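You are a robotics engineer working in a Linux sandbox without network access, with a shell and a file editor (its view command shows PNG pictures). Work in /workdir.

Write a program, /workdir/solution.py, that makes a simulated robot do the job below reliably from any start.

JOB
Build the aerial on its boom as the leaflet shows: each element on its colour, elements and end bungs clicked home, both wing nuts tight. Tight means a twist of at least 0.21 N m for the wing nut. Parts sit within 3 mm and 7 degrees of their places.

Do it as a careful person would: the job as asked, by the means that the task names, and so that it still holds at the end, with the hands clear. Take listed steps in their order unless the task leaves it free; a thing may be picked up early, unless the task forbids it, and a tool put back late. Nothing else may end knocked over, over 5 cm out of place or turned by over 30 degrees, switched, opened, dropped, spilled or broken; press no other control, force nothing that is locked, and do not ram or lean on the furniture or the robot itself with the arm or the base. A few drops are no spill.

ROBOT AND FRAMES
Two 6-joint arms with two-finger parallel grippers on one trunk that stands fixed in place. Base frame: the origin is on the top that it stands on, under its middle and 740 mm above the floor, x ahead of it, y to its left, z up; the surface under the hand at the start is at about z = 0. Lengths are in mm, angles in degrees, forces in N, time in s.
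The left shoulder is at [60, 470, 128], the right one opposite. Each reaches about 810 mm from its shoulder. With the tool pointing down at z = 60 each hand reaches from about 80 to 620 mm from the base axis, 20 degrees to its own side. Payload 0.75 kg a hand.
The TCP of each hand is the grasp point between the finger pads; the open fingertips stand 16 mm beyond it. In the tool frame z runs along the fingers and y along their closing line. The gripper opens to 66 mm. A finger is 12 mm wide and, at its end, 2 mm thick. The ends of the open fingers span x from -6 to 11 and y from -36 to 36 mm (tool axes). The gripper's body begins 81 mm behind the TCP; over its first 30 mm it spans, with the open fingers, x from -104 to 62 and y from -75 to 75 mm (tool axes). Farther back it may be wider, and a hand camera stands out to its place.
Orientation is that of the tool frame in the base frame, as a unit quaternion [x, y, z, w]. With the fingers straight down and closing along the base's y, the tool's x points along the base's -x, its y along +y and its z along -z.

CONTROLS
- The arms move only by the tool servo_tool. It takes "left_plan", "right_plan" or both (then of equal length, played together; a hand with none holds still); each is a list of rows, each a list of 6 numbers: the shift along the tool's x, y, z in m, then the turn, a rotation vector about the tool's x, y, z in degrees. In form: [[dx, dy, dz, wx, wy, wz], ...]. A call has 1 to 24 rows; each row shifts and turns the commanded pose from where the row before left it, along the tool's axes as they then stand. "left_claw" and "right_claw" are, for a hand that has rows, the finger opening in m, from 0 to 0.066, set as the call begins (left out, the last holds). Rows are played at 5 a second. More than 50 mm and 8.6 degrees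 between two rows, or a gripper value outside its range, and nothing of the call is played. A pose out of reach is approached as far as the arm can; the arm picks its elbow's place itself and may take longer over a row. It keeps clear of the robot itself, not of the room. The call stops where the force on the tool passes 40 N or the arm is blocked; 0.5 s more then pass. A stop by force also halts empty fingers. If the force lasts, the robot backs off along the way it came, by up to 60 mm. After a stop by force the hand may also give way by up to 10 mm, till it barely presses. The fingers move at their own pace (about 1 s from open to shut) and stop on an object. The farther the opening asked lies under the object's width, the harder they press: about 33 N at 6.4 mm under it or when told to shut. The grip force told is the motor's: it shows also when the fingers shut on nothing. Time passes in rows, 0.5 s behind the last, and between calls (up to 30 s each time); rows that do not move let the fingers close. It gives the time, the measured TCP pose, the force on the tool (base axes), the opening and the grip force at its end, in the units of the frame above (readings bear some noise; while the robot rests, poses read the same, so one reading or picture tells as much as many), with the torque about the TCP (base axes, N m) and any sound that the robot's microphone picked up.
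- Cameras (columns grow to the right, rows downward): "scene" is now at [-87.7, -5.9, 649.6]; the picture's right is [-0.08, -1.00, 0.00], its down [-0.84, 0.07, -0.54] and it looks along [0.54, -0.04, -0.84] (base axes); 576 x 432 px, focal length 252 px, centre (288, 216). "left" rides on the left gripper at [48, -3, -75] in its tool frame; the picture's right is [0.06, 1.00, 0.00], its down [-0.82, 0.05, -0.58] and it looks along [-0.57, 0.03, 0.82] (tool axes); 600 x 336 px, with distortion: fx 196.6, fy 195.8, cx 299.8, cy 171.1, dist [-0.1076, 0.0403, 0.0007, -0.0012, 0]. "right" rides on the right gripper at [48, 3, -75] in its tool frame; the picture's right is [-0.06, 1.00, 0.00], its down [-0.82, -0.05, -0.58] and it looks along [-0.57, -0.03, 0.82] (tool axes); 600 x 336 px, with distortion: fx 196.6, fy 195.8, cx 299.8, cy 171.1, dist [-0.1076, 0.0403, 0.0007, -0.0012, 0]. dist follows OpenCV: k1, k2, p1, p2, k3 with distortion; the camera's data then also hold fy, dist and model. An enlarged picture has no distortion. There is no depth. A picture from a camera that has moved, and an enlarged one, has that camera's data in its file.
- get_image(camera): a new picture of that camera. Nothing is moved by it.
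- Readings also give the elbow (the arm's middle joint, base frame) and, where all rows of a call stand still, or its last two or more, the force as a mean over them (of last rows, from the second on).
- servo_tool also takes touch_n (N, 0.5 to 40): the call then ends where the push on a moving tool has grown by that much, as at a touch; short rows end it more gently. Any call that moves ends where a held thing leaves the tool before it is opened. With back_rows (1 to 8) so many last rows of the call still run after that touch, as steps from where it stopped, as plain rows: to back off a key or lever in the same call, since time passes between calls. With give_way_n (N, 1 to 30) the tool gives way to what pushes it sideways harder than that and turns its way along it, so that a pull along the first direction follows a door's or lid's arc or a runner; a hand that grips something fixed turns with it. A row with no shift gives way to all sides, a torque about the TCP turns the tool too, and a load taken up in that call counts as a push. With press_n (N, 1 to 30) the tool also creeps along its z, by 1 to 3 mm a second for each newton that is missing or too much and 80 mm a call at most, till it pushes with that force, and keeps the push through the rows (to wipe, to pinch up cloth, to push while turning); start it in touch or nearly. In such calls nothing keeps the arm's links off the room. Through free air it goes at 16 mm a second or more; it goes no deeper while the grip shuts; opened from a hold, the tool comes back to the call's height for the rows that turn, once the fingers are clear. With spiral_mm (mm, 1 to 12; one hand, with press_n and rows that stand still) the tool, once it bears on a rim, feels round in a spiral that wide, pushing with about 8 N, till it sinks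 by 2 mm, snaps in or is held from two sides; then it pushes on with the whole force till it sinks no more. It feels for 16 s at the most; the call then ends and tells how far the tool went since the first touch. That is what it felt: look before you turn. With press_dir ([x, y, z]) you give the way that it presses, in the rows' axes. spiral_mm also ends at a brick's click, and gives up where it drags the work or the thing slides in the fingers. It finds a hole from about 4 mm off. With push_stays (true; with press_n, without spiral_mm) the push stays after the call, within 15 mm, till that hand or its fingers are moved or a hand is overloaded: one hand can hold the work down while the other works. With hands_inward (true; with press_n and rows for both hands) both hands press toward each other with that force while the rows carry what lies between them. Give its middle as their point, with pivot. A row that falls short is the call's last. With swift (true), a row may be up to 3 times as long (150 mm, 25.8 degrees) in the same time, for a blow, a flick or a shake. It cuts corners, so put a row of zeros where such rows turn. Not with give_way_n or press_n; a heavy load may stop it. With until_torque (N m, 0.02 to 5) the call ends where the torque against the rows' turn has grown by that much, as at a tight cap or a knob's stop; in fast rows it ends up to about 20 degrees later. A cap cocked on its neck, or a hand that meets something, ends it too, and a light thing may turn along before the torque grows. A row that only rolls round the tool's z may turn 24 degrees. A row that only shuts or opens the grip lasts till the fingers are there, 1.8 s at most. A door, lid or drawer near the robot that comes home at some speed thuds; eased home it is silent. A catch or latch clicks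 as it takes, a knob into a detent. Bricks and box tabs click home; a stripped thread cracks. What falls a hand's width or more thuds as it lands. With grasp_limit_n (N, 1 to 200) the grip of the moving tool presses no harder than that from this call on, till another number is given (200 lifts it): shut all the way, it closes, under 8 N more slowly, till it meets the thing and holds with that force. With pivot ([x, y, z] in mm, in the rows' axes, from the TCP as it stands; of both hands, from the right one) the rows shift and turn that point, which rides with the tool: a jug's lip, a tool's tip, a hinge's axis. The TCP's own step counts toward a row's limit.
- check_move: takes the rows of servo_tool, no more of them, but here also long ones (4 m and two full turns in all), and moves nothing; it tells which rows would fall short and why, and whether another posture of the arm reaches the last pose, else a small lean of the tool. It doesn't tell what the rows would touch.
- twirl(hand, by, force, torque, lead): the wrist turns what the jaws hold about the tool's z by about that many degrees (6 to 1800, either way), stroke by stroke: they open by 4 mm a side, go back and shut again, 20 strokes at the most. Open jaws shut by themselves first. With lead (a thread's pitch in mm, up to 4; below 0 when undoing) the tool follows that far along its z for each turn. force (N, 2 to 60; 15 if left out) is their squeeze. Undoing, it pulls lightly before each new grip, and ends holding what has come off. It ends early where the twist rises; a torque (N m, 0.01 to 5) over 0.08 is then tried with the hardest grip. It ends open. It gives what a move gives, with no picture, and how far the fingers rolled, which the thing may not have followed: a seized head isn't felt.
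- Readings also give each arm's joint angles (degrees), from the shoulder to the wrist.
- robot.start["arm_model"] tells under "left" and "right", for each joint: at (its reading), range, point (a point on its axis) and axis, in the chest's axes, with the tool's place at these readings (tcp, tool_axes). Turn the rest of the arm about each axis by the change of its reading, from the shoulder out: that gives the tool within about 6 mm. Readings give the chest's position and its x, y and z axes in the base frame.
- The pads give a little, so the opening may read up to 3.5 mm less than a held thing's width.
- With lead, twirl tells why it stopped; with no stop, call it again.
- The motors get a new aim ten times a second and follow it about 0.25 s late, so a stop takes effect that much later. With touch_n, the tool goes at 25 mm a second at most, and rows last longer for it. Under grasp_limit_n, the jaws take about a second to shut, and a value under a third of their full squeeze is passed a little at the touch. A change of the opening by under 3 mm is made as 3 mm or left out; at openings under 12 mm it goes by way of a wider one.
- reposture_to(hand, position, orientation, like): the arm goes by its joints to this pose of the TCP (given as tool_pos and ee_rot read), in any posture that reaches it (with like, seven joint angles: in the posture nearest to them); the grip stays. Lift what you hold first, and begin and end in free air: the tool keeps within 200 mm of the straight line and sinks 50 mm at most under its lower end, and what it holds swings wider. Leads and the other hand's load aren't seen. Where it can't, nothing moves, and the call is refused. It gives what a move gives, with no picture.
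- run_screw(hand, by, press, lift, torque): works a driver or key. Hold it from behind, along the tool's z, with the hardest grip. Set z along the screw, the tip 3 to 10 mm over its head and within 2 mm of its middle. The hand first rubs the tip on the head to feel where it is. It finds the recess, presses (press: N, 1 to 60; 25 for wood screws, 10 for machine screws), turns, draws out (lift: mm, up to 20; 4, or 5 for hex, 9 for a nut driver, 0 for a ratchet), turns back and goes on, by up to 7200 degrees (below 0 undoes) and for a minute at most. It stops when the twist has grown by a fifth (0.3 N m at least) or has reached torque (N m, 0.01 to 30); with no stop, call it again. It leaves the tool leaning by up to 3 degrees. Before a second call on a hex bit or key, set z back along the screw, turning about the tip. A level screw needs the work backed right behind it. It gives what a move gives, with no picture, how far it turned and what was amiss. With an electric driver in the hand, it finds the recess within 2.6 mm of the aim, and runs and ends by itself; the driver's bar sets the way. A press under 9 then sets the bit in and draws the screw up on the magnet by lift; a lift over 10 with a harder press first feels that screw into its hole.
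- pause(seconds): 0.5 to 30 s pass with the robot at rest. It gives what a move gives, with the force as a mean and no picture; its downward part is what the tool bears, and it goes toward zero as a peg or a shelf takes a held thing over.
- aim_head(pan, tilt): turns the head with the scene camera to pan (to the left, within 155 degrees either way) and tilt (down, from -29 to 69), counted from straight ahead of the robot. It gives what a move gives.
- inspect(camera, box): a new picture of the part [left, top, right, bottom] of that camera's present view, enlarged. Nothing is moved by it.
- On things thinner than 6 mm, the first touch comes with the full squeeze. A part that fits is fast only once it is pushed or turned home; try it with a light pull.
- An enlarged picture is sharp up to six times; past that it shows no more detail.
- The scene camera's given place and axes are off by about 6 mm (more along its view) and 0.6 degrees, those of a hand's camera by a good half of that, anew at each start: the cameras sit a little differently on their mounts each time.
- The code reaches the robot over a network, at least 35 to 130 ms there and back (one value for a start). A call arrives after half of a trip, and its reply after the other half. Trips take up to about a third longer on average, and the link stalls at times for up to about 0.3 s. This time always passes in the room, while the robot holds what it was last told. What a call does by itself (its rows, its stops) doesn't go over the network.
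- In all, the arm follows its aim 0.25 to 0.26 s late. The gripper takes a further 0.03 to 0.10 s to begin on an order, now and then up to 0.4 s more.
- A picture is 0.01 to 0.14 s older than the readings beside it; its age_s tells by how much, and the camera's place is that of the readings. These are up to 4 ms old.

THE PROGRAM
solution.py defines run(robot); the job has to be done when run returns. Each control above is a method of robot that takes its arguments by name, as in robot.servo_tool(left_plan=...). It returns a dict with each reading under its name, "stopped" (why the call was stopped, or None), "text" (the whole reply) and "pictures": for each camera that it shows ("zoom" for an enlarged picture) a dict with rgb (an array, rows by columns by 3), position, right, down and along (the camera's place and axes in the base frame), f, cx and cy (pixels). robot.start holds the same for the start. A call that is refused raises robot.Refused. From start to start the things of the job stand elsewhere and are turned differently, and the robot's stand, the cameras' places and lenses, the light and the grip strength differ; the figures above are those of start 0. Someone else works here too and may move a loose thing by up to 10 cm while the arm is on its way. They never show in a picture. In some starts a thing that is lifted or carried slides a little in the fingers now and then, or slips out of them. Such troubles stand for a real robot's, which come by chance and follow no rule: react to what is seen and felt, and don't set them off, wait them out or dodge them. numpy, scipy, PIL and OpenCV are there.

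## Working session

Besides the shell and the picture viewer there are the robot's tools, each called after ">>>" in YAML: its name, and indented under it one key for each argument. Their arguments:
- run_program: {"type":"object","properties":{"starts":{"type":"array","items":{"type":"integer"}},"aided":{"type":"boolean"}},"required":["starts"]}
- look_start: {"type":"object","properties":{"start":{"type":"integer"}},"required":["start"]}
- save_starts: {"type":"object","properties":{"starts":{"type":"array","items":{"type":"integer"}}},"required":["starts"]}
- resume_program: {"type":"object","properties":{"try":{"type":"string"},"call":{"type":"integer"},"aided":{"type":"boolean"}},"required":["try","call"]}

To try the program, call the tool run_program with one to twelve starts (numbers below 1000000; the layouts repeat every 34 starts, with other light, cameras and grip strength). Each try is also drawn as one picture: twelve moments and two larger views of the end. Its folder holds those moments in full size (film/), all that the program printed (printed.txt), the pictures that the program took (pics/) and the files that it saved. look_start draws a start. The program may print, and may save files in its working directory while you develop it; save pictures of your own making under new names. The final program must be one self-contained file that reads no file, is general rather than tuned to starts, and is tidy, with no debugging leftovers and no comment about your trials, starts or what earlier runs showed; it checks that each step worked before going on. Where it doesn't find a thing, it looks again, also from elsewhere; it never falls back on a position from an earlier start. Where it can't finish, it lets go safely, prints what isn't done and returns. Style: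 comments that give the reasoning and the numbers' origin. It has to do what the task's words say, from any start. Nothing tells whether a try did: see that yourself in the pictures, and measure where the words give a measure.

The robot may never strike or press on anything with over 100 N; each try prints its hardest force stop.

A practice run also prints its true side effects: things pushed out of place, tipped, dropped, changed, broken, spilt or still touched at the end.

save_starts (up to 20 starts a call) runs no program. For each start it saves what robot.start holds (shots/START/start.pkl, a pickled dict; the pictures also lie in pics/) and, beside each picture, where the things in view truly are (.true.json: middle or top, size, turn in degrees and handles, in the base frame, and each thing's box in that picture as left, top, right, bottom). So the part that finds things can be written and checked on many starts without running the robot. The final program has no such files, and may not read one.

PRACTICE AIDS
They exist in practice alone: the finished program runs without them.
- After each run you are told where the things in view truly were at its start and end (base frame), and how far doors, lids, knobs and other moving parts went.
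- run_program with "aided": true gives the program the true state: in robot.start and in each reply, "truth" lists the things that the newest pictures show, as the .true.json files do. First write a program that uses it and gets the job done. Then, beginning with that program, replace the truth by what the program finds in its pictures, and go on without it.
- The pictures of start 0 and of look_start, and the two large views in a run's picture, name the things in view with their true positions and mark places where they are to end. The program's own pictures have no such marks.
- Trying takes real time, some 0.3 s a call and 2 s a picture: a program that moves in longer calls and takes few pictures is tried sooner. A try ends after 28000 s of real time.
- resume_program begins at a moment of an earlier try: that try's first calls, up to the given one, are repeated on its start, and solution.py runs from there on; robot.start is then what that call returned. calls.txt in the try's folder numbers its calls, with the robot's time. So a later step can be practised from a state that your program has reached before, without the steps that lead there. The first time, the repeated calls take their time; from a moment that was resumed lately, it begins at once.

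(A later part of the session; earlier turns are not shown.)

```bash
cd /workdir && cat src/40_view.py src/50_arm.py
```

```text
# ---------------------------------------------------------------------------------------------
# Seeing: a shape's pose is found by laying its edges on the edges in a picture
# ---------------------------------------------------------------------------------------------

class View:
    """An enlarged picture (these have no distortion) with its camera."""

    def __init__(self, picture, blockers=()):
        self.rgb = np.asarray(picture["rgb"])
        self.size = np.array(self.rgb.shape[1::-1])
        self.focal = np.array([picture["f"], picture.get("fy", picture["f"])])
        self.centre = np.array([picture["cx"], picture["cy"]]) - 0.5    # in array indices
        axes = np.column_stack([picture[k] for k in ("right", "down", "along")])
        self.frame = shift(*picture["position"])
        self.frame[:3, :3] = Rotation.from_matrix(axes).as_matrix()
        self.blockers = list(blockers)          # (shape, pose, margin) of what may be in the way
        self.slopes, self.masks = {}, None      # worked out when first needed

    @property
    def eye(self):
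        return self.frame[:3, 3]

    def project(self, points):
        local = (np.asarray(points, float) - self.eye) @ self.frame[:3, :3]
        return self.centre + self.focal * local[..., :2] / np.maximum(local[..., 2:], 1e-3)

    def on_plane(self, pixels, height):
        flat = (np.asarray(pixels, float) - self.centre) / self.focal
        rays = np.concatenate([flat, np.ones_like(flat[..., :1])], -1) @ self.frame[:3, :3].T
        return self.eye + rays * (height - self.eye[2]) / np.minimum(rays[..., 2:], -1e-3)

    def scale(self, point):
        """Pixels to the mm at a point."""
        return self.focal[0] / max((point - self.eye) @ self.frame[:3, 2], 10.0)

    def shows(self, points, border=3):
        pixels = self.project(points)
        seen = ((pixels > border) & (pixels < self.size - 1 - border)).all(1)
        for shape, pose, margin in self.blockers:
            back = inv(pose)
            seen[seen] = ~shape.hides(carry(back, points[seen]), carry(back, self.eye), margin)
        return seen

    def slope(self, blur):
        """Gradients along the columns and rows: three of colour, and one of brownness.

        Those of colour are taken over the local brightness, so edges on black parts count too."""
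        if blur not in self.slopes:
            image = cv2.GaussianBlur(self.rgb.astype(np.float32), (0, 0), blur)
            grey = cv2.transform(image, np.full((1, 3), 1 / 3))
            level = cv2.GaussianBlur(grey, (0, 0), 3 * blur) + 25
            # Shadows change the grey level alone, so the two colour differences weigh more.
            mixed = cv2.transform(image, np.array([[.33, .33, .33], [1.2, -1.2, 0], [.7, .7, -1.4]]))
            layers = cv2.merge([mixed, (image[..., 0] - image[..., 2]) / (grey + 25)])
            gain = cv2.merge([1 / level] * 3 + [np.ones_like(level)])
            self.slopes[blur] = [cv2.Sobel(layers, cv2.CV_32F, *d, scale=blur / 8) * gain
                                 for d in ((1, 0), (0, 1))]
        return self.slopes[blur]


def framing(lens, camera, points, widest=1.0):
    """The box for the closest picture that takes in these points, five times enlarged at most."""
    local = carry(inv(camera), points)
    flat = local[:, :2] / np.maximum(local[:, 2:], 20)
    squares = np.minimum((flat ** 2).sum(1, keepdims=True), 2.0)
    k1, k2 = lens.get("dist", (0, 0))[:2]
    flat = flat * (1 + k1 * squares + k2 * squares ** 2)
    size = np.array(lens["rgb"].shape[1::-1])
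    pixels = np.clip(flat * lens["f"] + (lens["cx"], lens["cy"]), 0, size)
    half = size / 2 * np.clip((np.ptp(pixels, axis=0) / size).max(), 1 / 5, widest)
    centre = np.clip((pixels.min(0) + pixels.max(0)) / 2, half, size - half)
    return [int(round(edge)) for edge in np.r_[centre - half, centre + half]]


class Outline:
    """The points of a shape's edges that a view should show, with their normals in the picture."""

    def __init__(self, view, shape, pose, spacing=4.0, limit=600):
        eye = carry(inv(pose), view.eye)
        nearest = carry(pose, np.clip(eye, shape.low, shape.high))
        edge, share = shape.edge_points(eye, spacing * np.linalg.norm(nearest - view.eye)
                                        / view.focal[0])
        a, b = shape.corners[shape.ends[edge]].transpose(1, 0, 2)
        points = a + share[:, None] * (b - a)
        keep = np.flatnonzero(view.shows(carry(pose, points)))
        keep = keep[::len(keep) // (2 * limit) + 1]
        keep = keep[~shape.hides(points[keep], eye)]
        self.view, self.edge, self.share, self.points = view, edge[keep], share[keep], points[keep]
        self.glossy = shape.glossy[self.edge]
        self.pixels = view.project(carry(pose, self.points))
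        run = (b - a)[keep] / np.linalg.norm((b - a)[keep], axis=1)[:, None]
        tangent = view.project(carry(pose, self.points + 0.1 * run)) - self.pixels
        self.normals = tangent[:, ::-1] * [1, -1] / (np.linalg.norm(tangent, axis=1)[:, None] + 1e-9)

    def __len__(self):
        return len(self.points)

    def contrast(self, pixels, blur):
        """How strong an edge runs the way of each point's own, at a row of pixels for each point.

        Also how far to trust it: a rod's highlights look like edges, but its true outline is
        told from them by the change from brown to grey."""
        u, v = (np.ascontiguousarray(pixels[..., k], np.float32) for k in (0, 1))
        du, dv = (cv2.remap(g, u, v, cv2.INTER_LINEAR) for g in self.view.slope(blur))
        nu, nv = (self.normals[:, k, None, None].astype(np.float32) for k in (0, 1))
        across, along = du * nu + dv * nv, du * nv - dv * nu
        across, along, brown = (np.sqrt(np.einsum("ijk,ijk->ij", g, g))
                                for g in (across[..., :3], along[..., :3], across[..., 3:]))
        trust = np.where(self.glossy[:, None], 0.15 + 0.85 * edge_weight(1.5 * brown), 1.0)
        return np.maximum(across - 1.5 * along, 0), trust

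    def edges_near(self, reach, blur):
        """For each point the four strongest edges on its normal: their offsets and weights."""
        steps = np.arange(-reach - 1, reach + 2)
        line = self.pixels[:, None] + steps[:, None] * self.normals[:, None]
        profile, trust = self.contrast(line, blur)
        left, middle, right = profile[:, :-2], profile[:, 1:-1], profile[:, 2:]
        peaks = np.where((middle >= left) & (middle > right), middle, 0)
        offsets = steps[1:-1] + 0.5 * (left - right) / np.minimum(left - 2 * middle + right, -1e-6)
        weights = edge_weight(peaks) * trust[:, 1:-1]
        best = np.argsort(-weights, 1)[:, :4]
        return (np.take_along_axis(offsets, best, 1).clip(-reach, reach),
                np.take_along_axis(weights, best, 1))


def edge_weight(contrast):
    """0 for the grain of a picture (under 0.01), near 1 for any real border (over 0.06)."""
    return contrast ** 2 / (contrast ** 2 + 0.03 ** 2)


# `support` is the share of the shape's visible edges that the pictures bear out; `weight` is what
# the pictures alone tell of the pose of its middle, as an inverse covariance.
Fit = collections.namedtuple("Fit", "pose support weight")


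def refine(views, shape, pose, prior, spread, reaches=(10, 5, 3)):
    """Least squares on the edges, held to `prior` by `spread`: six deviations or a covariance."""
    pivot = shift(*shape.middle)
    stiffness = np.linalg.inv(spread if np.ndim(spread) == 2 else np.diag(np.square(spread)))
    support = 0.0
    for reach in reaches:
        lines = [o for o in (Outline(v, shape, pose) for v in views) if len(o)]
        if sum(map(len, lines)) < 12:
            return Fit(pose, 0.0, np.zeros((6, 6)))
        found = [o.edges_near(reach, 1.0 if reach < 8 else 1.5) for o in lines]
        for width in np.geomspace(reach / 2, max(reach / 5, 0.7), 5):
            middle = pose @ pivot
            normal, pull = stiffness.copy(), stiffness @ gap(middle, prior @ pivot)
            votes = []
            for o, (offsets, weights) in zip(lines, found):
                points = carry(pose, o.points)
                moved = ((o.view.project(points) - o.pixels) * o.normals).sum(1)
                misses = offsets - moved[:, None]
                fits = weights * np.exp(-0.5 * (misses / width) ** 2)
                pick = np.arange(len(o)), fits.argmax(1)
                local = (points - o.view.eye) @ o.view.frame[:3, :3]
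                sideways = o.normals * o.view.focal / local[:, 2:]
                inward = -(sideways * local[:, :2]).sum(1) / local[:, 2]
                by_shift = np.column_stack([sideways, inward]) @ o.view.frame[:3, :3].T
                rates = np.hstack([by_shift, np.radians(np.cross(points - middle[:3, 3], by_shift))])
                # Neighbouring points err together: about ten of them count as one measurement.
                weighed = rates.T * fits[pick] / (10 * width ** 2)
                normal += weighed @ rates
                pull += weighed @ misses[pick]
                votes.append((weights * np.exp(-0.5 * (misses / 1.2) ** 2)).max(1))
            pose = nudge(middle, np.linalg.solve(normal, pull)) @ inv(pivot)
            support = np.concatenate(votes).mean()
    return Fit(pose, support, normal - stiffness)


def slide(view, shape, pose, reach, count=1):
    """Moves a pose across the view, by up to `reach` mm, to where its edges fit best.

    Gives up to `count` such places as (score, pose): parallel edges make for near ties."""
    outline = Outline(view, shape, pose, limit=150)
    if len(outline) < 8:
        return [(0.0, pose)]
    scale = view.scale(carry(pose, shape.middle))
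    stride = max(2.0, reach * scale / 22)
    line = np.arange(-np.ceil(reach * scale / stride), np.ceil(reach * scale / stride) + 1) * stride
    steps = np.stack(np.meshgrid(line, line), -1).reshape(-1, 2)
    blur = 1.5 if stride < 3 else 2.5 if stride < 6 else 4.0
    contrast, trust = outline.contrast(outline.pixels[:, None] + steps, blur)
    score = (edge_weight(contrast / 2) * trust).mean(0).astype(np.float32)
    peaks = np.flatnonzero(score >= cv2.dilate(score.reshape(len(line), -1), np.ones((7, 7))).ravel())
    return [(score[k], shift(*view.frame[:3, :2] @ steps[k] / scale) @ pose)
            for k in peaks[np.argsort(-score[peaks])][:count]]


def locate(views, shape, guesses, reach, spread, keep=4):
    """The best fit from any of the guessed poses, each up to `reach` mm off.

    `spread` gives the deviations that are left after sliding, or is a function of the pose."""
    slid = [found for guess in guesses for found in slide(views[0], shape, guess, reach, 3)]
    reaches = (16, 8, 4, 3) if views[0].scale(guesses[0][:3, 3]) > 3 else (7, 5, 3, 2)
    return max((refine(views, shape, pose, pose, spread(pose) if callable(spread) else spread, reaches)
                for _, pose in sorted(slid, key=lambda found: -found[0])[:keep]),
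               key=lambda fit: fit.support)



# ---------------------------------------------------------------------------------------------
# An arm: its kinematics, its camera, and moves that allow for the friction in its joints
# ---------------------------------------------------------------------------------------------

# Links from robot.start["arm_model"]; the upper arm is cranked by 59.55 mm at the elbow.
UPPER_ARM, FOREARM, WRIST_TO_TCP = np.array([59.55, 0, 300]), 300.0, 199.7
# Its joint ranges, less a few degrees for corrections. The elbow stays 10 degrees from straight
# and the wrist's pitch 15 degrees from its singularity.
JOINT_LOW = np.array([-170, -99, 21, -170, 15, -171])
JOINT_HIGH = np.array([170, 66, 170, 170, 121, 171])
# A joint trails its aim by about this much before it moves, in degrees. It is set a little under
# what was measured: too little only costs another step, too much would make the joint hunt.
DEAD_BAND = np.array([0.1, 0.7, 0.25, 0.1, 0.13, 0.12])
# N m for each degree that a joint is held back from its aim, from pressing on the table.
STIFFNESS = np.radians([150, 270, 320, 40, 120, 10])
STILL = [0.0] * 6


def forward(joints):
    """The tool's pose in the shoulder's frame."""
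    return (turn(z=joints[0]) @ turn(y=joints[1]) @ shift(*UPPER_ARM) @ turn(y=joints[2])
            @ shift(z=FOREARM) @ turn(z=joints[3]) @ turn(y=joints[4]) @ turn(z=joints[5])
            @ shift(z=WRIST_TO_TCP))


def backward(poses):
    """Joint angles, elbow up, for one such pose or an array of them; NaN out of reach."""
    x, y, z = np.moveaxis(poses[..., :3, 3] - WRIST_TO_TCP * poses[..., :3, 2], -1, 0)
    upper, crank = np.linalg.norm(UPPER_ARM), np.arctan2(UPPER_ARM[0], UPPER_ARM[2])
    cosine = (x * x + y * y + z * z - upper ** 2 - FOREARM ** 2) / (2 * upper * FOREARM)
    bend = np.arccos(np.where(abs(cosine) < 1, cosine, np.nan))
    swing = np.arctan2(y, x)
    lean = (np.arctan2(np.hypot(x, y), z)
            - np.arctan2(FOREARM * np.sin(bend), upper + FOREARM * np.cos(bend)))
    # The tool's axes as the forearm sees them give the wrist's three angles.
    ahead, left, up = np.moveaxis(poses[..., :3, :3], -2, 0)
    c, s, cp, sp = (f(a)[..., None] for a in (swing, lean + bend) for f in (np.cos, np.sin))
    ahead, left = c * ahead + s * left, c * left - s * ahead
    ahead, up = cp * ahead - sp * up, sp * ahead + cp * up
    return np.degrees(np.stack([swing, lean - crank, bend + crank,
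                                np.arctan2(left[..., 2], ahead[..., 2]),
                                np.arccos(np.clip(up[..., 2], -1, 1)),
                                np.arctan2(up[..., 1], -up[..., 0])], -1))


def leeway(joints):
    """Degrees left to the nearest joint limit; negative for a pose that can't be taken."""
    return np.nan_to_num(np.minimum(joints - JOINT_LOW, JOINT_HIGH - joints).min(-1), nan=-1.0)


def row_between(start, end):
    step = gap(np.eye(4), inv(start) @ end)
    return [float(v) for v in np.r_[step[:3] / 1000, step[3:]]]


class Trouble(Exception):
    """A step did not go as planned."""


class Arm:
    """`pose` is where the tool truly is: the readings, corrected by 18 calibrated `errors`
    (the joints' zeros, the shoulder's frame and the tool's frame)."""

    def __init__(self, robot, side):
        self.robot, self.side = robot, side
        self.sign = 1 if side == "left" else -1
        self.shoulder = shift(60, 470 * self.sign, 128.1)
        self.errors = np.zeros(18)
        self.held = None                            # the part in the fingers
        self.grip = None                            # its pose in the tool's frame
        self.width = 0.0                            # and the opening at which it was taken
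        self.aim = None                             # the joints' aims, while the arm pushes
        # The camera's place is reported for its nominal mount. Unlike the tool's position it
        # carries no bias, which is how that bias is found.
        self.bias = np.zeros(3)
        self.note(robot.start)
        self.lens = robot.start["pictures"][side]
        camera = View(self.lens).frame
        self.nominal = inv(self.read) @ camera
        self.nominal[:3, 3] = 48.0, -2.9 * self.sign, -74.7
        self.bias = (self.read @ self.nominal - camera)[:3, 3]
        self.mount = self.nominal
        self.note(robot.start)

    def note(self, reply):
        self.reply = reply
        self.read = shift(*reply[self.side + "_tool_pos"] - self.bias)
        self.read[:3, :3] = Rotation.from_quat(reply[self.side + "_ee_rot"]).as_matrix()
        self.joints = backward(inv(self.shoulder) @ self.read)
        self.opening = reply[self.side + "_gripper_width"]
        self.force = np.array(reply.get(self.side + "_mean force", reply[self.side + "_wrist_force"]))
        return reply

    def pose_at(self, joints, errors=None):
        errors = self.errors if errors is None else errors
        return (nudge(self.shoulder, errors[6:12]) @ forward(joints + errors[:6])
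                @ nudge(np.eye(4), errors[12:]))

    def joints_for(self, poses):
        return backward(inv(nudge(self.shoulder, self.errors[6:12])) @ poses
                        @ inv(nudge(np.eye(4), self.errors[12:]))) - self.errors[:6]

    @property
    def pose(self):
        return self.pose_at(self.joints)

    def play(self, rows, opening=None, **options):
        """Plays any number of rows; gives why it was stopped, or None."""
        if opening is not None:
            options[self.side + "_claw"] = float(np.clip(opening, 0, 66)) / 1000
        for k in range(0, len(rows), 24):
            options[self.side + "_plan"] = rows[k:k + 24]
            if self.note(self.robot.servo_tool(**options))["stopped"]:
                return self.reply["stopped"]
        return None

    def follow(self, path, **options):
        """Runs through joint angles, each aim set ahead of its joint by the dead band.

        The last row takes that lead away again, or the arm would creep on while it rests."""
        joints, lead, aims = self.joints, np.zeros(6), [self.joints]
        for onward in path:
            lead = np.clip(lead + (onward - joints) / 0.15, -1, 1)
            joints = onward
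            aims.append(joints + lead * DEAD_BAND)
        poses = [forward(aim) for aim in aims + [aims[-1], aims[-1], joints]]
        return self.play([row_between(a, b) for a, b in zip(poses, poses[1:])], **options)

    def line(self, start, goal, stride=24.0):
        """Joint angles along a straight line. With the leads a row stays under the 50 mm and
        8.6 degrees that are allowed."""
        step, (distance, angle) = gap(start, goal), apart(start, goal)
        count = int(max(distance / stride, angle / 5)) + 1
        return [self.joints_for(nudge(start, step * (k + 1) / count)) for k in range(count)]

    @staticmethod
    def sweep(start, goal):
        """Joint angles that change evenly, which keeps the wrist within its range."""
        fine = [forward(joints) for joints in np.linspace(start, goal, 13)]
        steps = np.array([apart(a, b) for a, b in zip(fine, fine[1:])])
        return list(np.linspace(start, goal, int(12 * (steps / (26, 5.5)).max()) + 2)[1:])

    def run_path(self, path, **options):
        if not np.isfinite(path).all() or leeway(np.array(path)).min() < -4:
            raise Trouble("out of reach")
        stopped = self.follow(path, **options)
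        if stopped:
            raise Trouble(stopped)

    def move(self, goal, stride=24.0, **options):
        self.run_path(self.line(self.pose, goal, stride), **options)

    def settle(self, goal, across=0.6, height=1.2):
        """Each correction scatters by about 0.7 mm, so it is repeated till one lands close.

        Against something solid the corrections would only add up to a push. Friction alone
        shows as up to 8 N."""
        for attempt in range(10):
            miss, slack = gap(self.pose, goal), 1 + attempt / 10
            if np.linalg.norm(self.force) > 13:
                self.move(nudge(self.pose, -miss), 8.0)
                if np.linalg.norm(miss[:3]) > 4:
                    raise Trouble("something is in the way of the %s hand" % self.side)
                return
            if (np.hypot(*miss[:2]) < across * slack and abs(miss[2]) < height * slack
                    and np.linalg.norm(miss[3:]) < across * slack + 0.2):
                return
            self.move(goal, 8.0)

    def aim_for(self, goal, force, torque=(0, 0, 0)):
        """The joints' aims that push toward `goal` with a force at the fingertips: each lies as
        far ahead as its joint gives under its share. An aim that is merely moved on along the
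        push would slew the soft arm sideways by half of that way."""
        joints = self.joints_for(goal)
        tips = self.pose_at(joints) @ shift(*FINGERTIPS)
        rates = np.array([gap(tips, self.pose_at(joints + 0.01 * step) @ shift(*FINGERTIPS))
                          for step in np.eye(6)]) / 0.01
        give = (np.degrees(rates[:, :3] / 1000) @ force + rates[:, 3:] @ torque) / STIFFNESS
        return joints + give + np.clip(give, -DEAD_BAND, DEAD_BAND)

    def push(self, goal, force):
        return strain({self: self.aim_for(goal, force)})

    def open_to(self, opening, **options):
        self.play([STILL] * 7, opening, **options)      # the fingers need up to 1.4 s

    def picture(self, box):
        """An enlarged picture, with its camera put where it truly is."""
        view = View(self.robot.inspect(camera=self.side, box=box)["pictures"]["zoom"])
        view.joints = backward(inv(self.shoulder) @ view.frame @ inv(self.nominal))
        view.tool = self.pose_at(view.joints)
        view.frame = view.tool @ self.mount
        return view

    def picture_of(self, points):
        return self.picture(framing(self.lens, self.pose @ self.mount, points, 3 / 4))

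    def calibrate_mount(self):
        """The fingers show where the camera sits: it may be 8 mm off, mostly along its view."""
        steps = []
        for opening in (40, 66):
            self.open_to(opening)
            view, fingers = self.picture([150, 84, 450, 252]), Shape(finger_solids(self.opening))
            view.frame = self.nominal
            guesses = [slide(view, fingers, shift(*depth * view.frame[:3, 2]), 8)[0][1]
                       for depth in (-5, 0, 5)]
            fit = max((refine([view], fingers, guess, np.eye(4), (4, 4, 4, .3, .3, .3),
                              (16, 8, 4, 3)) for guess in guesses), key=lambda fit: fit.support)
            steps.append(gap(np.eye(4), fit.pose))
        self.mount = inv(nudge(np.eye(4), np.mean(steps, 0))) @ self.nominal


def strain(aims):
    """Moves the aims of one or both arms, in step, while they push. Gives the reply."""
    spans = {arm: (arm.joints if arm.aim is None else arm.aim, aim) for arm, aim in aims.items()}
    count = 1 + int(max(max(np.array(apart(forward(start), forward(aim))) / (4, 2))
                        for start, aim in spans.values()))
    plans = {}
    for arm, span in spans.items():
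        poses = [forward(joints) for joints in np.linspace(*span, min(count, 21) + 1)]
        plans[arm.side + "_plan"] = [row_between(*pair) for pair in zip(poses, poses[1:])] + [STILL] * 3
    reply = next(iter(aims)).robot.servo_tool(**plans)
    for arm, aim in aims.items():
        arm.note(reply)
        arm.aim = None if reply["stopped"] else aim     # a stop puts the aim where the arm is
    return reply


def ease(*arms):
    """Ends a push. An arm springs back a little as it is relieved, so its aim follows twice."""
    for _ in range(2):
        if any(arm.aim is not None for arm in arms):
            strain({arm: arm.joints for arm in arms})
    for arm in arms:
        arm.aim = None
```

```bash
cd /workdir && cat src/60_plan.py src/65_survey.py
```

```text
# ---------------------------------------------------------------------------------------------
# Planning: keeping clear of things, and the chain of holds that brings a part to its place
# ---------------------------------------------------------------------------------------------

LOOK_BACK = 45.0        # a part is looked at from this far back along the fingers
PLAY = 14.0             # the fingers open this much wider than what they take

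# The robot's own feet and the post of its head, from the scene picture.
ROBOT_FEET = Shape([(rod((0, 0, 0), (0, 0, 30), 55), "black"),
                    (rod((0, 0, 0), (-60, 0, 400), 40), "black")]
                   + [(solid, "black") for y in (470, -470) for solid in (
                       rod((60, y, 0), (60, y, 22), 112), rod((60, y, 0), (60, y, 170), 85),
                       box((-150, 60), (y - 60, y + 60), (0, 80)))])
FEET_CLOUD = ROBOT_FEET.cloud(8.0)


def headroom(tool, opening):
    """How far a hand has to be raised from this pose to stay 1 mm above the table."""
    return max(0.0, 1.0 - carry(tool, hand_shape(round(opening)).corners)[:, 2].min())


class Obstacles:
    """The surfaces of some things and of the robot's feet, from a height up, as points."""

    def __init__(self, things, above=-99.0):
        clouds = [carry(thing.pose, thing.kind.cloud) for thing in things if thing.pose is not None]
        self.points = np.vstack(clouds + [FEET_CLOUD])
        self.points = self.points[self.points[:, 2] > above]
        self.tree = cKDTree(self.points)

    def clear(self, shape, pose, margin, floor=0.0):
        """Whether a shape keeps `margin` from all of them, and stays over the height `floor`."""
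        corners = carry(pose, shape.corners)
        if corners[:, 2].min() < floor:
            return False
        near = self.points[((self.points > corners.min(0) - margin)
                            & (self.points < corners.max(0) + margin)).all(1)]
        near = carry(inv(pose), near)
        near = near[((near > shape.low - margin) & (near < shape.high + margin)).all(1)]
        return len(near) == 0 or shape.distance(near).min() >= margin

    def arm_clear(self, arm, tool, opening, margin, floor=0.0, strict=True):
        """The same for a hand and its forearm, which is taken as 45 mm in radius."""
        joints = arm.joints_for(tool)
        if strict and leeway(joints) < 0:
            return False
        if not self.clear(hand_shape(round(opening)), tool, margin, floor):
            return False
        elbow = carry(arm.shoulder @ turn(z=joints[0]) @ turn(y=joints[1]), UPPER_ARM)
        wrist = carry(tool, (0, 0, -WRIST_TO_TCP))
        return self.tree.query(np.linspace(wrist, elbow, 8)[:6])[0].min() > 45 + margin

    def can_take(self, arm, tool, hold, margin):
        """Whether the open hand can come in along its fingers to this pose."""
        return all(self.arm_clear(arm, tool @ shift(z=-back), hold.width + PLAY, margin, -3.0)
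                   for back in (0, 15, 30, LOOK_BACK))

    def way_out(self, arm, tool, part, grip, opening):
        """The shortest way to lift a part: straight up, or first sideways from under the boom.

        Gives the shifts of the tool at which that way turns, or None."""
        def free(step):
            moved = shift(*step) @ tool
            return (self.clear(part.shape, moved @ grip, 2.0, -9.0)
                    and self.arm_clear(arm, moved, opening, 1.0, -9.0))

        def free_between(start, end):
            count = int(np.linalg.norm(end - start) / 8) + 2
            return all(map(free, np.linspace(start, end, count)[::-1]))

        # Raised by 8 mm, a rod that lay on the cradle's rail is midway between it and the boom.
        low, high = 8 * Z, 60 * Z
        if free_between(low, high):
            return [high]
        for reach, angle in itertools.product(range(20, 161, 20), range(0, 360, 30)):
            aside = carry(turn(z=angle), reach * X)
            if free_between(aside + low, aside + high) and free_between(low, aside + low):
                return [low, aside + low, aside + high]
        return None


Move = collections.namedtuple("Move", "arm hold taken put")


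class Route:
    """Finds the next move of a part: the arm, the hold, the part's pose as that hold sees it,
    and where on the table to put it down again (None if it can be mounted straight away)."""

    def __init__(self, arms, part, obstacles, margin):
        self.arms, self.part, self.obstacles, self.margin = arms, part, obstacles, margin
        self.grips = list(itertools.product(arms, part.kind.holds))
        self.known = {}

    def lay_out(self, goal):
        """Places to put the part down, on the middle of the table, the handiest first."""
        grid = np.array(list(itertools.product(range(110, 531, 30), range(-560, 341, 30), [10.0])))
        room = self.obstacles.tree.query(grid)[0]
        cost = (np.linalg.norm(grid - self.part.middle, axis=1)
                + 0.5 * np.linalg.norm(grid - goal[:3, 3], axis=1) - 4 * np.minimum(room, 90))
        turned = np.array([turn(z=yaw) @ rest for yaw in range(0, 360, 30)
                           for rest in self.part.kind.rests[:2]])
        spots = [shift(*grid[k, :2]) for k in np.argsort(cost) if room[k] > 35]
        self.places = (np.array(spots)[:, None] @ turned).reshape(-1, 4, 4)

    def reach(self, number):
        """For each place, and each way round of the part, whether this grip is handy there."""
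        if number not in self.known:
            arm, hold = self.grips[number]
            tools = self.places[:, None] @ (np.array(self.part.kind.alike) @ hold.tool)
            handy = tools[..., 2, 2] < -0.6
            handy[handy] = leeway(arm.joints_for(tools[handy])) > 10
            self.known[number] = handy
        return self.known[number]

    def pose_for(self, number, k):
        """The part's pose at place k as this grip sees it; None if something is in the way."""
        arm, hold = self.grips[number]
        for way in np.flatnonzero(self.reach(number)[k]):
            pose = self.places[k] @ self.part.kind.alike[way]
            if self.obstacles.can_take(arm, pose @ hold.tool, hold, self.margin + 4):
                return pose
            self.reach(number)[k, way] = False
        return None

    def meeting(self, number, onward):
        """Where this grip can put the part down for one of the grips `onward` to take it."""
        either = np.any([self.reach(other).any(1) for other in onward], 0)
        for k in np.flatnonzero(self.reach(number).any(1) & either)[:300]:
            if all(self.obstacles.clear(self.part.shape, raised(self.places[k], z), 15, -1)
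                   for z in (0, 20, 40)):
                pose = self.pose_for(number, k)
                if pose is not None and any(self.pose_for(o, k) is not None for o in onward):
                    return pose
        return None

    def takings(self):
        """The grips that can take the part where it lies, the least strained first."""
        found = []
        for (number, (arm, hold)), way in itertools.product(enumerate(self.grips),
                                                           self.part.kind.alike):
            tool = self.part.pose @ way @ hold.tool
            lift = headroom(tool, hold.width + PLAY)
            if (tool[2, 2] < -0.6 and lift < 2.5
                    and self.obstacles.can_take(arm, raised(tool, lift), hold, self.margin)):
                ease = min(leeway(arm.joints_for(tool)), 25) - 100 * (hold.use == "free") - 20 * lift
                found.append((-ease, number, self.part.pose @ way))
        return [taking[1:] for taking in sorted(found, key=lambda taking: taking[0])]

    def next_move(self, goal, can_mount):
        """Searches back from the grips that can mount the part, one putting-down at a time."""
        takings = self.takings()
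        onward = [number for number, (arm, hold) in enumerate(self.grips)
                  if hold.use == "mount" and can_mount(arm, hold)]

        def liftable(number, pose):
            arm, hold = self.grips[number]
            return self.obstacles.way_out(arm, pose @ hold.tool, self.part, inv(hold.tool),
                                          hold.width) is not None

        for number, pose in takings:
            if number in onward and liftable(number, pose):
                return Move(*self.grips[number], pose, None)
        self.lay_out(goal)
        reached = set(onward)
        while takings and onward:
            for number, pose in takings:
                put = self.meeting(number, onward)
                if put is not None and liftable(number, pose):
                    return Move(*self.grips[number], pose, put)
            onward = [number for number, (_, hold) in enumerate(self.grips)
                      if hold.use != "free" and number not in reached
                      and self.meeting(number, onward) is not None]
            reached.update(onward)
        return None


# ---------------------------------------------------------------------------------------------
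# Searching: patches of colour tell where a part may be, its edges whether and how it lies there
# ---------------------------------------------------------------------------------------------

# log(red / green) and log(blue / green), less those of the table. Taken so, they stay within
# 0.1 whatever the light and the camera. Brass counts as yellow; grey is black, white or steel.
HUES = {"table": (0, 0), "grey": (-0.14, 0.17), "yellow": (0.05, -0.75), "orange": (0.38, -0.42),
        "red": (0.87, 0.08), "green": (-0.8, -0.34), "blue": (-0.52, 0.73)}
# What the arms can reach of the table, in patches that each make a picture of 1 mm a pixel.
PATCHES = [box(xs, ys, (0, 20)) for xs in ((-40, 310), (270, 700))
           for ys in ((-740, -300), (-340, 120), (80, 540))]
TABLE_GRID = np.array(list(itertools.product(range(0, 701, 10), range(-620, 461, 10), [0.0])))


def paint_masks(view):
    """For each paint, which pixels have it."""
    logs = np.log(cv2.GaussianBlur(view.rgb.astype(np.float32), (0, 0), 1) + 8)
    tones = np.dstack([logs[..., 0] - logs[..., 1], logs[..., 2] - logs[..., 1], logs.mean(2)])
    columns, rows = view.project(TABLE_GRID[view.shows(TABLE_GRID)]).astype(int).T
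    tones -= np.median(tones[rows, columns], 0)
    nearest = np.argmin([((tones[..., :2] - hue) ** 2).sum(2) for hue in HUES.values()], 0)
    masks = {paint: nearest == k for k, paint in enumerate(HUES)}
    grey, level = masks["grey"], tones[..., 2]
    masks.update(brass=masks["yellow"], steel=grey, white=grey & (level > 0.1),
                 black=grey & (level < -0.4))
    return {paint: mask.astype(np.float32) for paint, mask in masks.items()}


def patches_of(views, paint, height=10.0):
    """Places where a paint fills most of a square of 11 mm amid the table, the fullest first."""
    found = []
    for view in views:
        view.masks = view.masks or paint_masks(view)
        side = max(3, round(11 * view.scale(view.on_plane(view.size / 2, height))))
        full = cv2.GaussianBlur(cv2.blur(view.masks[paint], (side, side)), (0, 0), side / 3)
        amid = cv2.blur(view.masks["table"], (7 * side, 7 * side)) > 0.25
        peak = full >= cv2.dilate(full, np.ones((2 * side, 2 * side)))
        rows, columns = np.nonzero(peak & amid & (full > 0.35))
        points = view.on_plane(np.column_stack([columns, rows]), height)
        shown = view.shows(points, border=side)
        found += zip(full[rows, columns][shown], points[shown])
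    kept = []
    for _, point in sorted(found, key=lambda patch: -patch[0]):
        within = any(((point > patch.min(0)) & (point < patch.max(0)))[:2].all() for patch in PATCHES)
        if within and all(np.linalg.norm(point - other) > 14 for other in kept):
            kept.append(point)
    return kept


def painted_share(view, part, pose):
    """How much of the part's main solid, were it at this pose, has the paint it should have."""
    view.masks = view.masks or paint_masks(view)
    points = carry(pose, part.kind.core)
    columns, rows = view.project(points[view.shows(points)]).astype(int).T
    return view.masks[part.shape.paints[0]][rows, columns].mean() if len(rows) else 0.0


def recognise(view, part, point, reach=5):
    """Tries a part in every way it can rest, with its main solid where a patch was seen."""
    kind, guesses = part.kind, []
    step = np.clip(np.degrees(7 / kind.shape.radius), 4, 15)      # 7 mm at its ends
    for rest in kind.rests:
        span = 360 / (len(kind.alike) if abs(rest[2, 2]) > 0.9 else 1)
        for yaw in np.arange(0, span, step):
            pose = turn(z=yaw) @ rest
            body = carry(pose, kind.core.mean(0))
            at = view.on_plane(view.project(point), body[2])
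            guesses.append(shift(*at - body) @ pose)
    reach += 0.4 * np.ptp(kind.core, axis=0).max()
    return locate([view], part.shape, guesses, reach, kind.resting_spread, keep=8)


def laid_flat(pose, kind=None):
    """The nearest pose that rests on the table."""
    rests = [np.eye(4)] if kind is None else [r @ way for r in kind.rests for way in kind.alike]
    rest = max(rests, key=lambda rest: rest[2, :3] @ pose[2, :3])
    about = pose[:3, :3] @ rest[:3, :3].T
    flat = turn(z=np.degrees(np.arctan2(about[1, 0] - about[0, 1], about[0, 0] + about[1, 1]))) @ rest
    middle = np.zeros(3) if kind is None else kind.shape.middle
    return shift(*(carry(pose, middle) - carry(flat, middle))[:2]) @ flat


class Head:
    """The scene camera. `error` is how it sits on its mount, which the boom shows."""

    def __init__(self, robot):
        self.robot, self.error = robot, np.eye(4)
        self.aim(-8, 58)                # takes in all that the arms reach

    def aim(self, pan, tilt):
        self.robot.aim_head(pan=pan, tilt=tilt)
        self.lens = self.robot.get_image(camera="scene")["pictures"]["scene"]

    def picture_of(self, points):
        box = framing(self.lens, View(self.lens).frame @ self.error, points)
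        view = View(self.robot.inspect(camera="scene", box=box)["pictures"]["zoom"])
        view.frame = view.frame @ self.error
        view.blockers = [(ROBOT_FEET, np.eye(4), 0.0)]
        return view


def find_boom(head, views, stand):
    """The pose of the boom in its cradle, found by the row of its bands."""
    colours = ("red", "yellow", "green", "blue")
    rows = []
    for points in itertools.product(*(patches_of(views, c, 41.0)[:5] for c in colours)):
        run = points[-1] - points[0]
        pose = shift(*points[0][:2]) @ turn(z=np.degrees(np.arctan2(run[1], run[0])))
        pose = pose @ shift(-BANDS["red"])
        misses = carry(pose, [(BANDS[c], 0, 41) for c in colours]) - points
        rows.append((np.linalg.norm(misses, axis=1).max(), pose))
    miss, pose = min(rows, key=lambda row: row[0], default=(np.inf, None))
    if miss > 15:
        return None
    view = head.picture_of(carry(pose, box(540, 120, (0, 90))))
    # The boom lies anywhere on the table; the camera is off by 6 mm and 0.6 degrees.
    lever = leverage(carry(pose, stand.middle) - view.eye)
    spread = (lever @ np.diag(np.square((6, 6, 8, .6, .6, .6))) @ lever.T
              + np.diag(np.square((10, 10, 0, 0, 0, 3))))
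    guesses = [pose @ shift(70) @ turn(z=yaw) @ shift(-70) for yaw in np.arange(-4, 4.1, 1)]
    fit = locate([view], stand, guesses, 10, spread)
    debug_view(view, [(stand, fit.pose)], 'stand %.2f' % fit.support); print('stand', fit.support, gap(laid_flat(fit.pose), fit.pose)) #DBG
    if fit.support < 0.35:
        return None
    correction = inv(view.frame) @ laid_flat(fit.pose) @ inv(fit.pose) @ view.frame
    head.error = head.error @ correction
    for other in views:
        other.frame = other.frame @ correction
    return laid_flat(fit.pose)


def find_leaflet(head, leaflet):
    """The leaflet is the white sheet that rises from the table behind the parts."""
    view = head.picture_of(box((380, 760), (-450, 350), (0, 280)))
    side = round(25 * view.scale(view.on_plane(view.size / 2, 100.0)))
    white = cv2.blur(paint_masks(view)["white"], (side, side)) > 0.5
    grid = np.array(list(itertools.product(range(300, 721, 10), range(-450, 351, 10), [0.0])))
    grid = grid[view.shows(grid)]
    columns, rows = view.project(grid).astype(int).T
    covered = grid[white[rows, columns]]
    if len(covered) < 100:
        return None
    # Its foot is the near edge of what it covers of the table.
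    middle = np.median(covered[covered[:, 0] < np.percentile(covered[:, 0], 5) + 80, 1])
    foot = np.percentile(covered[abs(covered[:, 1] - middle) < 60, 0], 8)
    guesses = [shift(foot, middle) @ turn(z=yaw) @ shift(96) for yaw in range(-21, 22, 3)]
    fit = locate([view], leaflet.shape, guesses, 45, (15, 15, 2, .3, .3, 4), keep=8)
    debug_view(view, [(leaflet.shape, fit.pose)], 'leaflet %.2f' % fit.support); print('leaflet', fit.support, fit.pose[:2, 3]) #DBG
    return laid_flat(fit.pose) if fit.support > 0.3 else None


def search(camera, views, wanted, others):
    """Looks for the `wanted` parts among the patches that `others` don't account for."""
    known = [(thing.shape, thing.pose, 4.0) for thing in others if thing.pose is not None]
    found = []

    def accounted_for(point):
        return any(shape.hides(carry(inv(pose), [point]), carry(inv(pose), views[0].eye), margin)[0]
                   for shape, pose, margin in known)

    # Large parts come first, as a bit of one can look like a small part.
    for part in sorted(wanted, key=lambda part: -part.shape.radius):
        best, best_score = None, 0.25
        for point in patches_of(views, part.shape.paints[0]):
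            if accounted_for(point):
                continue
            size = 2 * min(part.shape.radius + 15, 110)
            view = camera.picture_of(point + box(size, size, (-10, part.shape.high[2])))
            view.blockers += [(shape, pose, 1.5) for shape, pose, _ in known]
            fit = recognise(view, part, point)
            score = fit.support * painted_share(view, part, fit.pose)
            debug_view(view, [(part.shape, fit.pose)], '%s %.2f %.2f' % (part.name, fit.support, score)); print('  search', part.name, point[:2].round(), round(fit.support, 2), round(score, 2)) #DBG
            if score > best_score:
                best, best_score = fit.pose, score
            if score > 0.42:
                break
        if best is not None:
            part.pose = laid_flat(best, part.kind)
            known.append((part.shape, best, 4.0))
            found.append(part)
    return found
```

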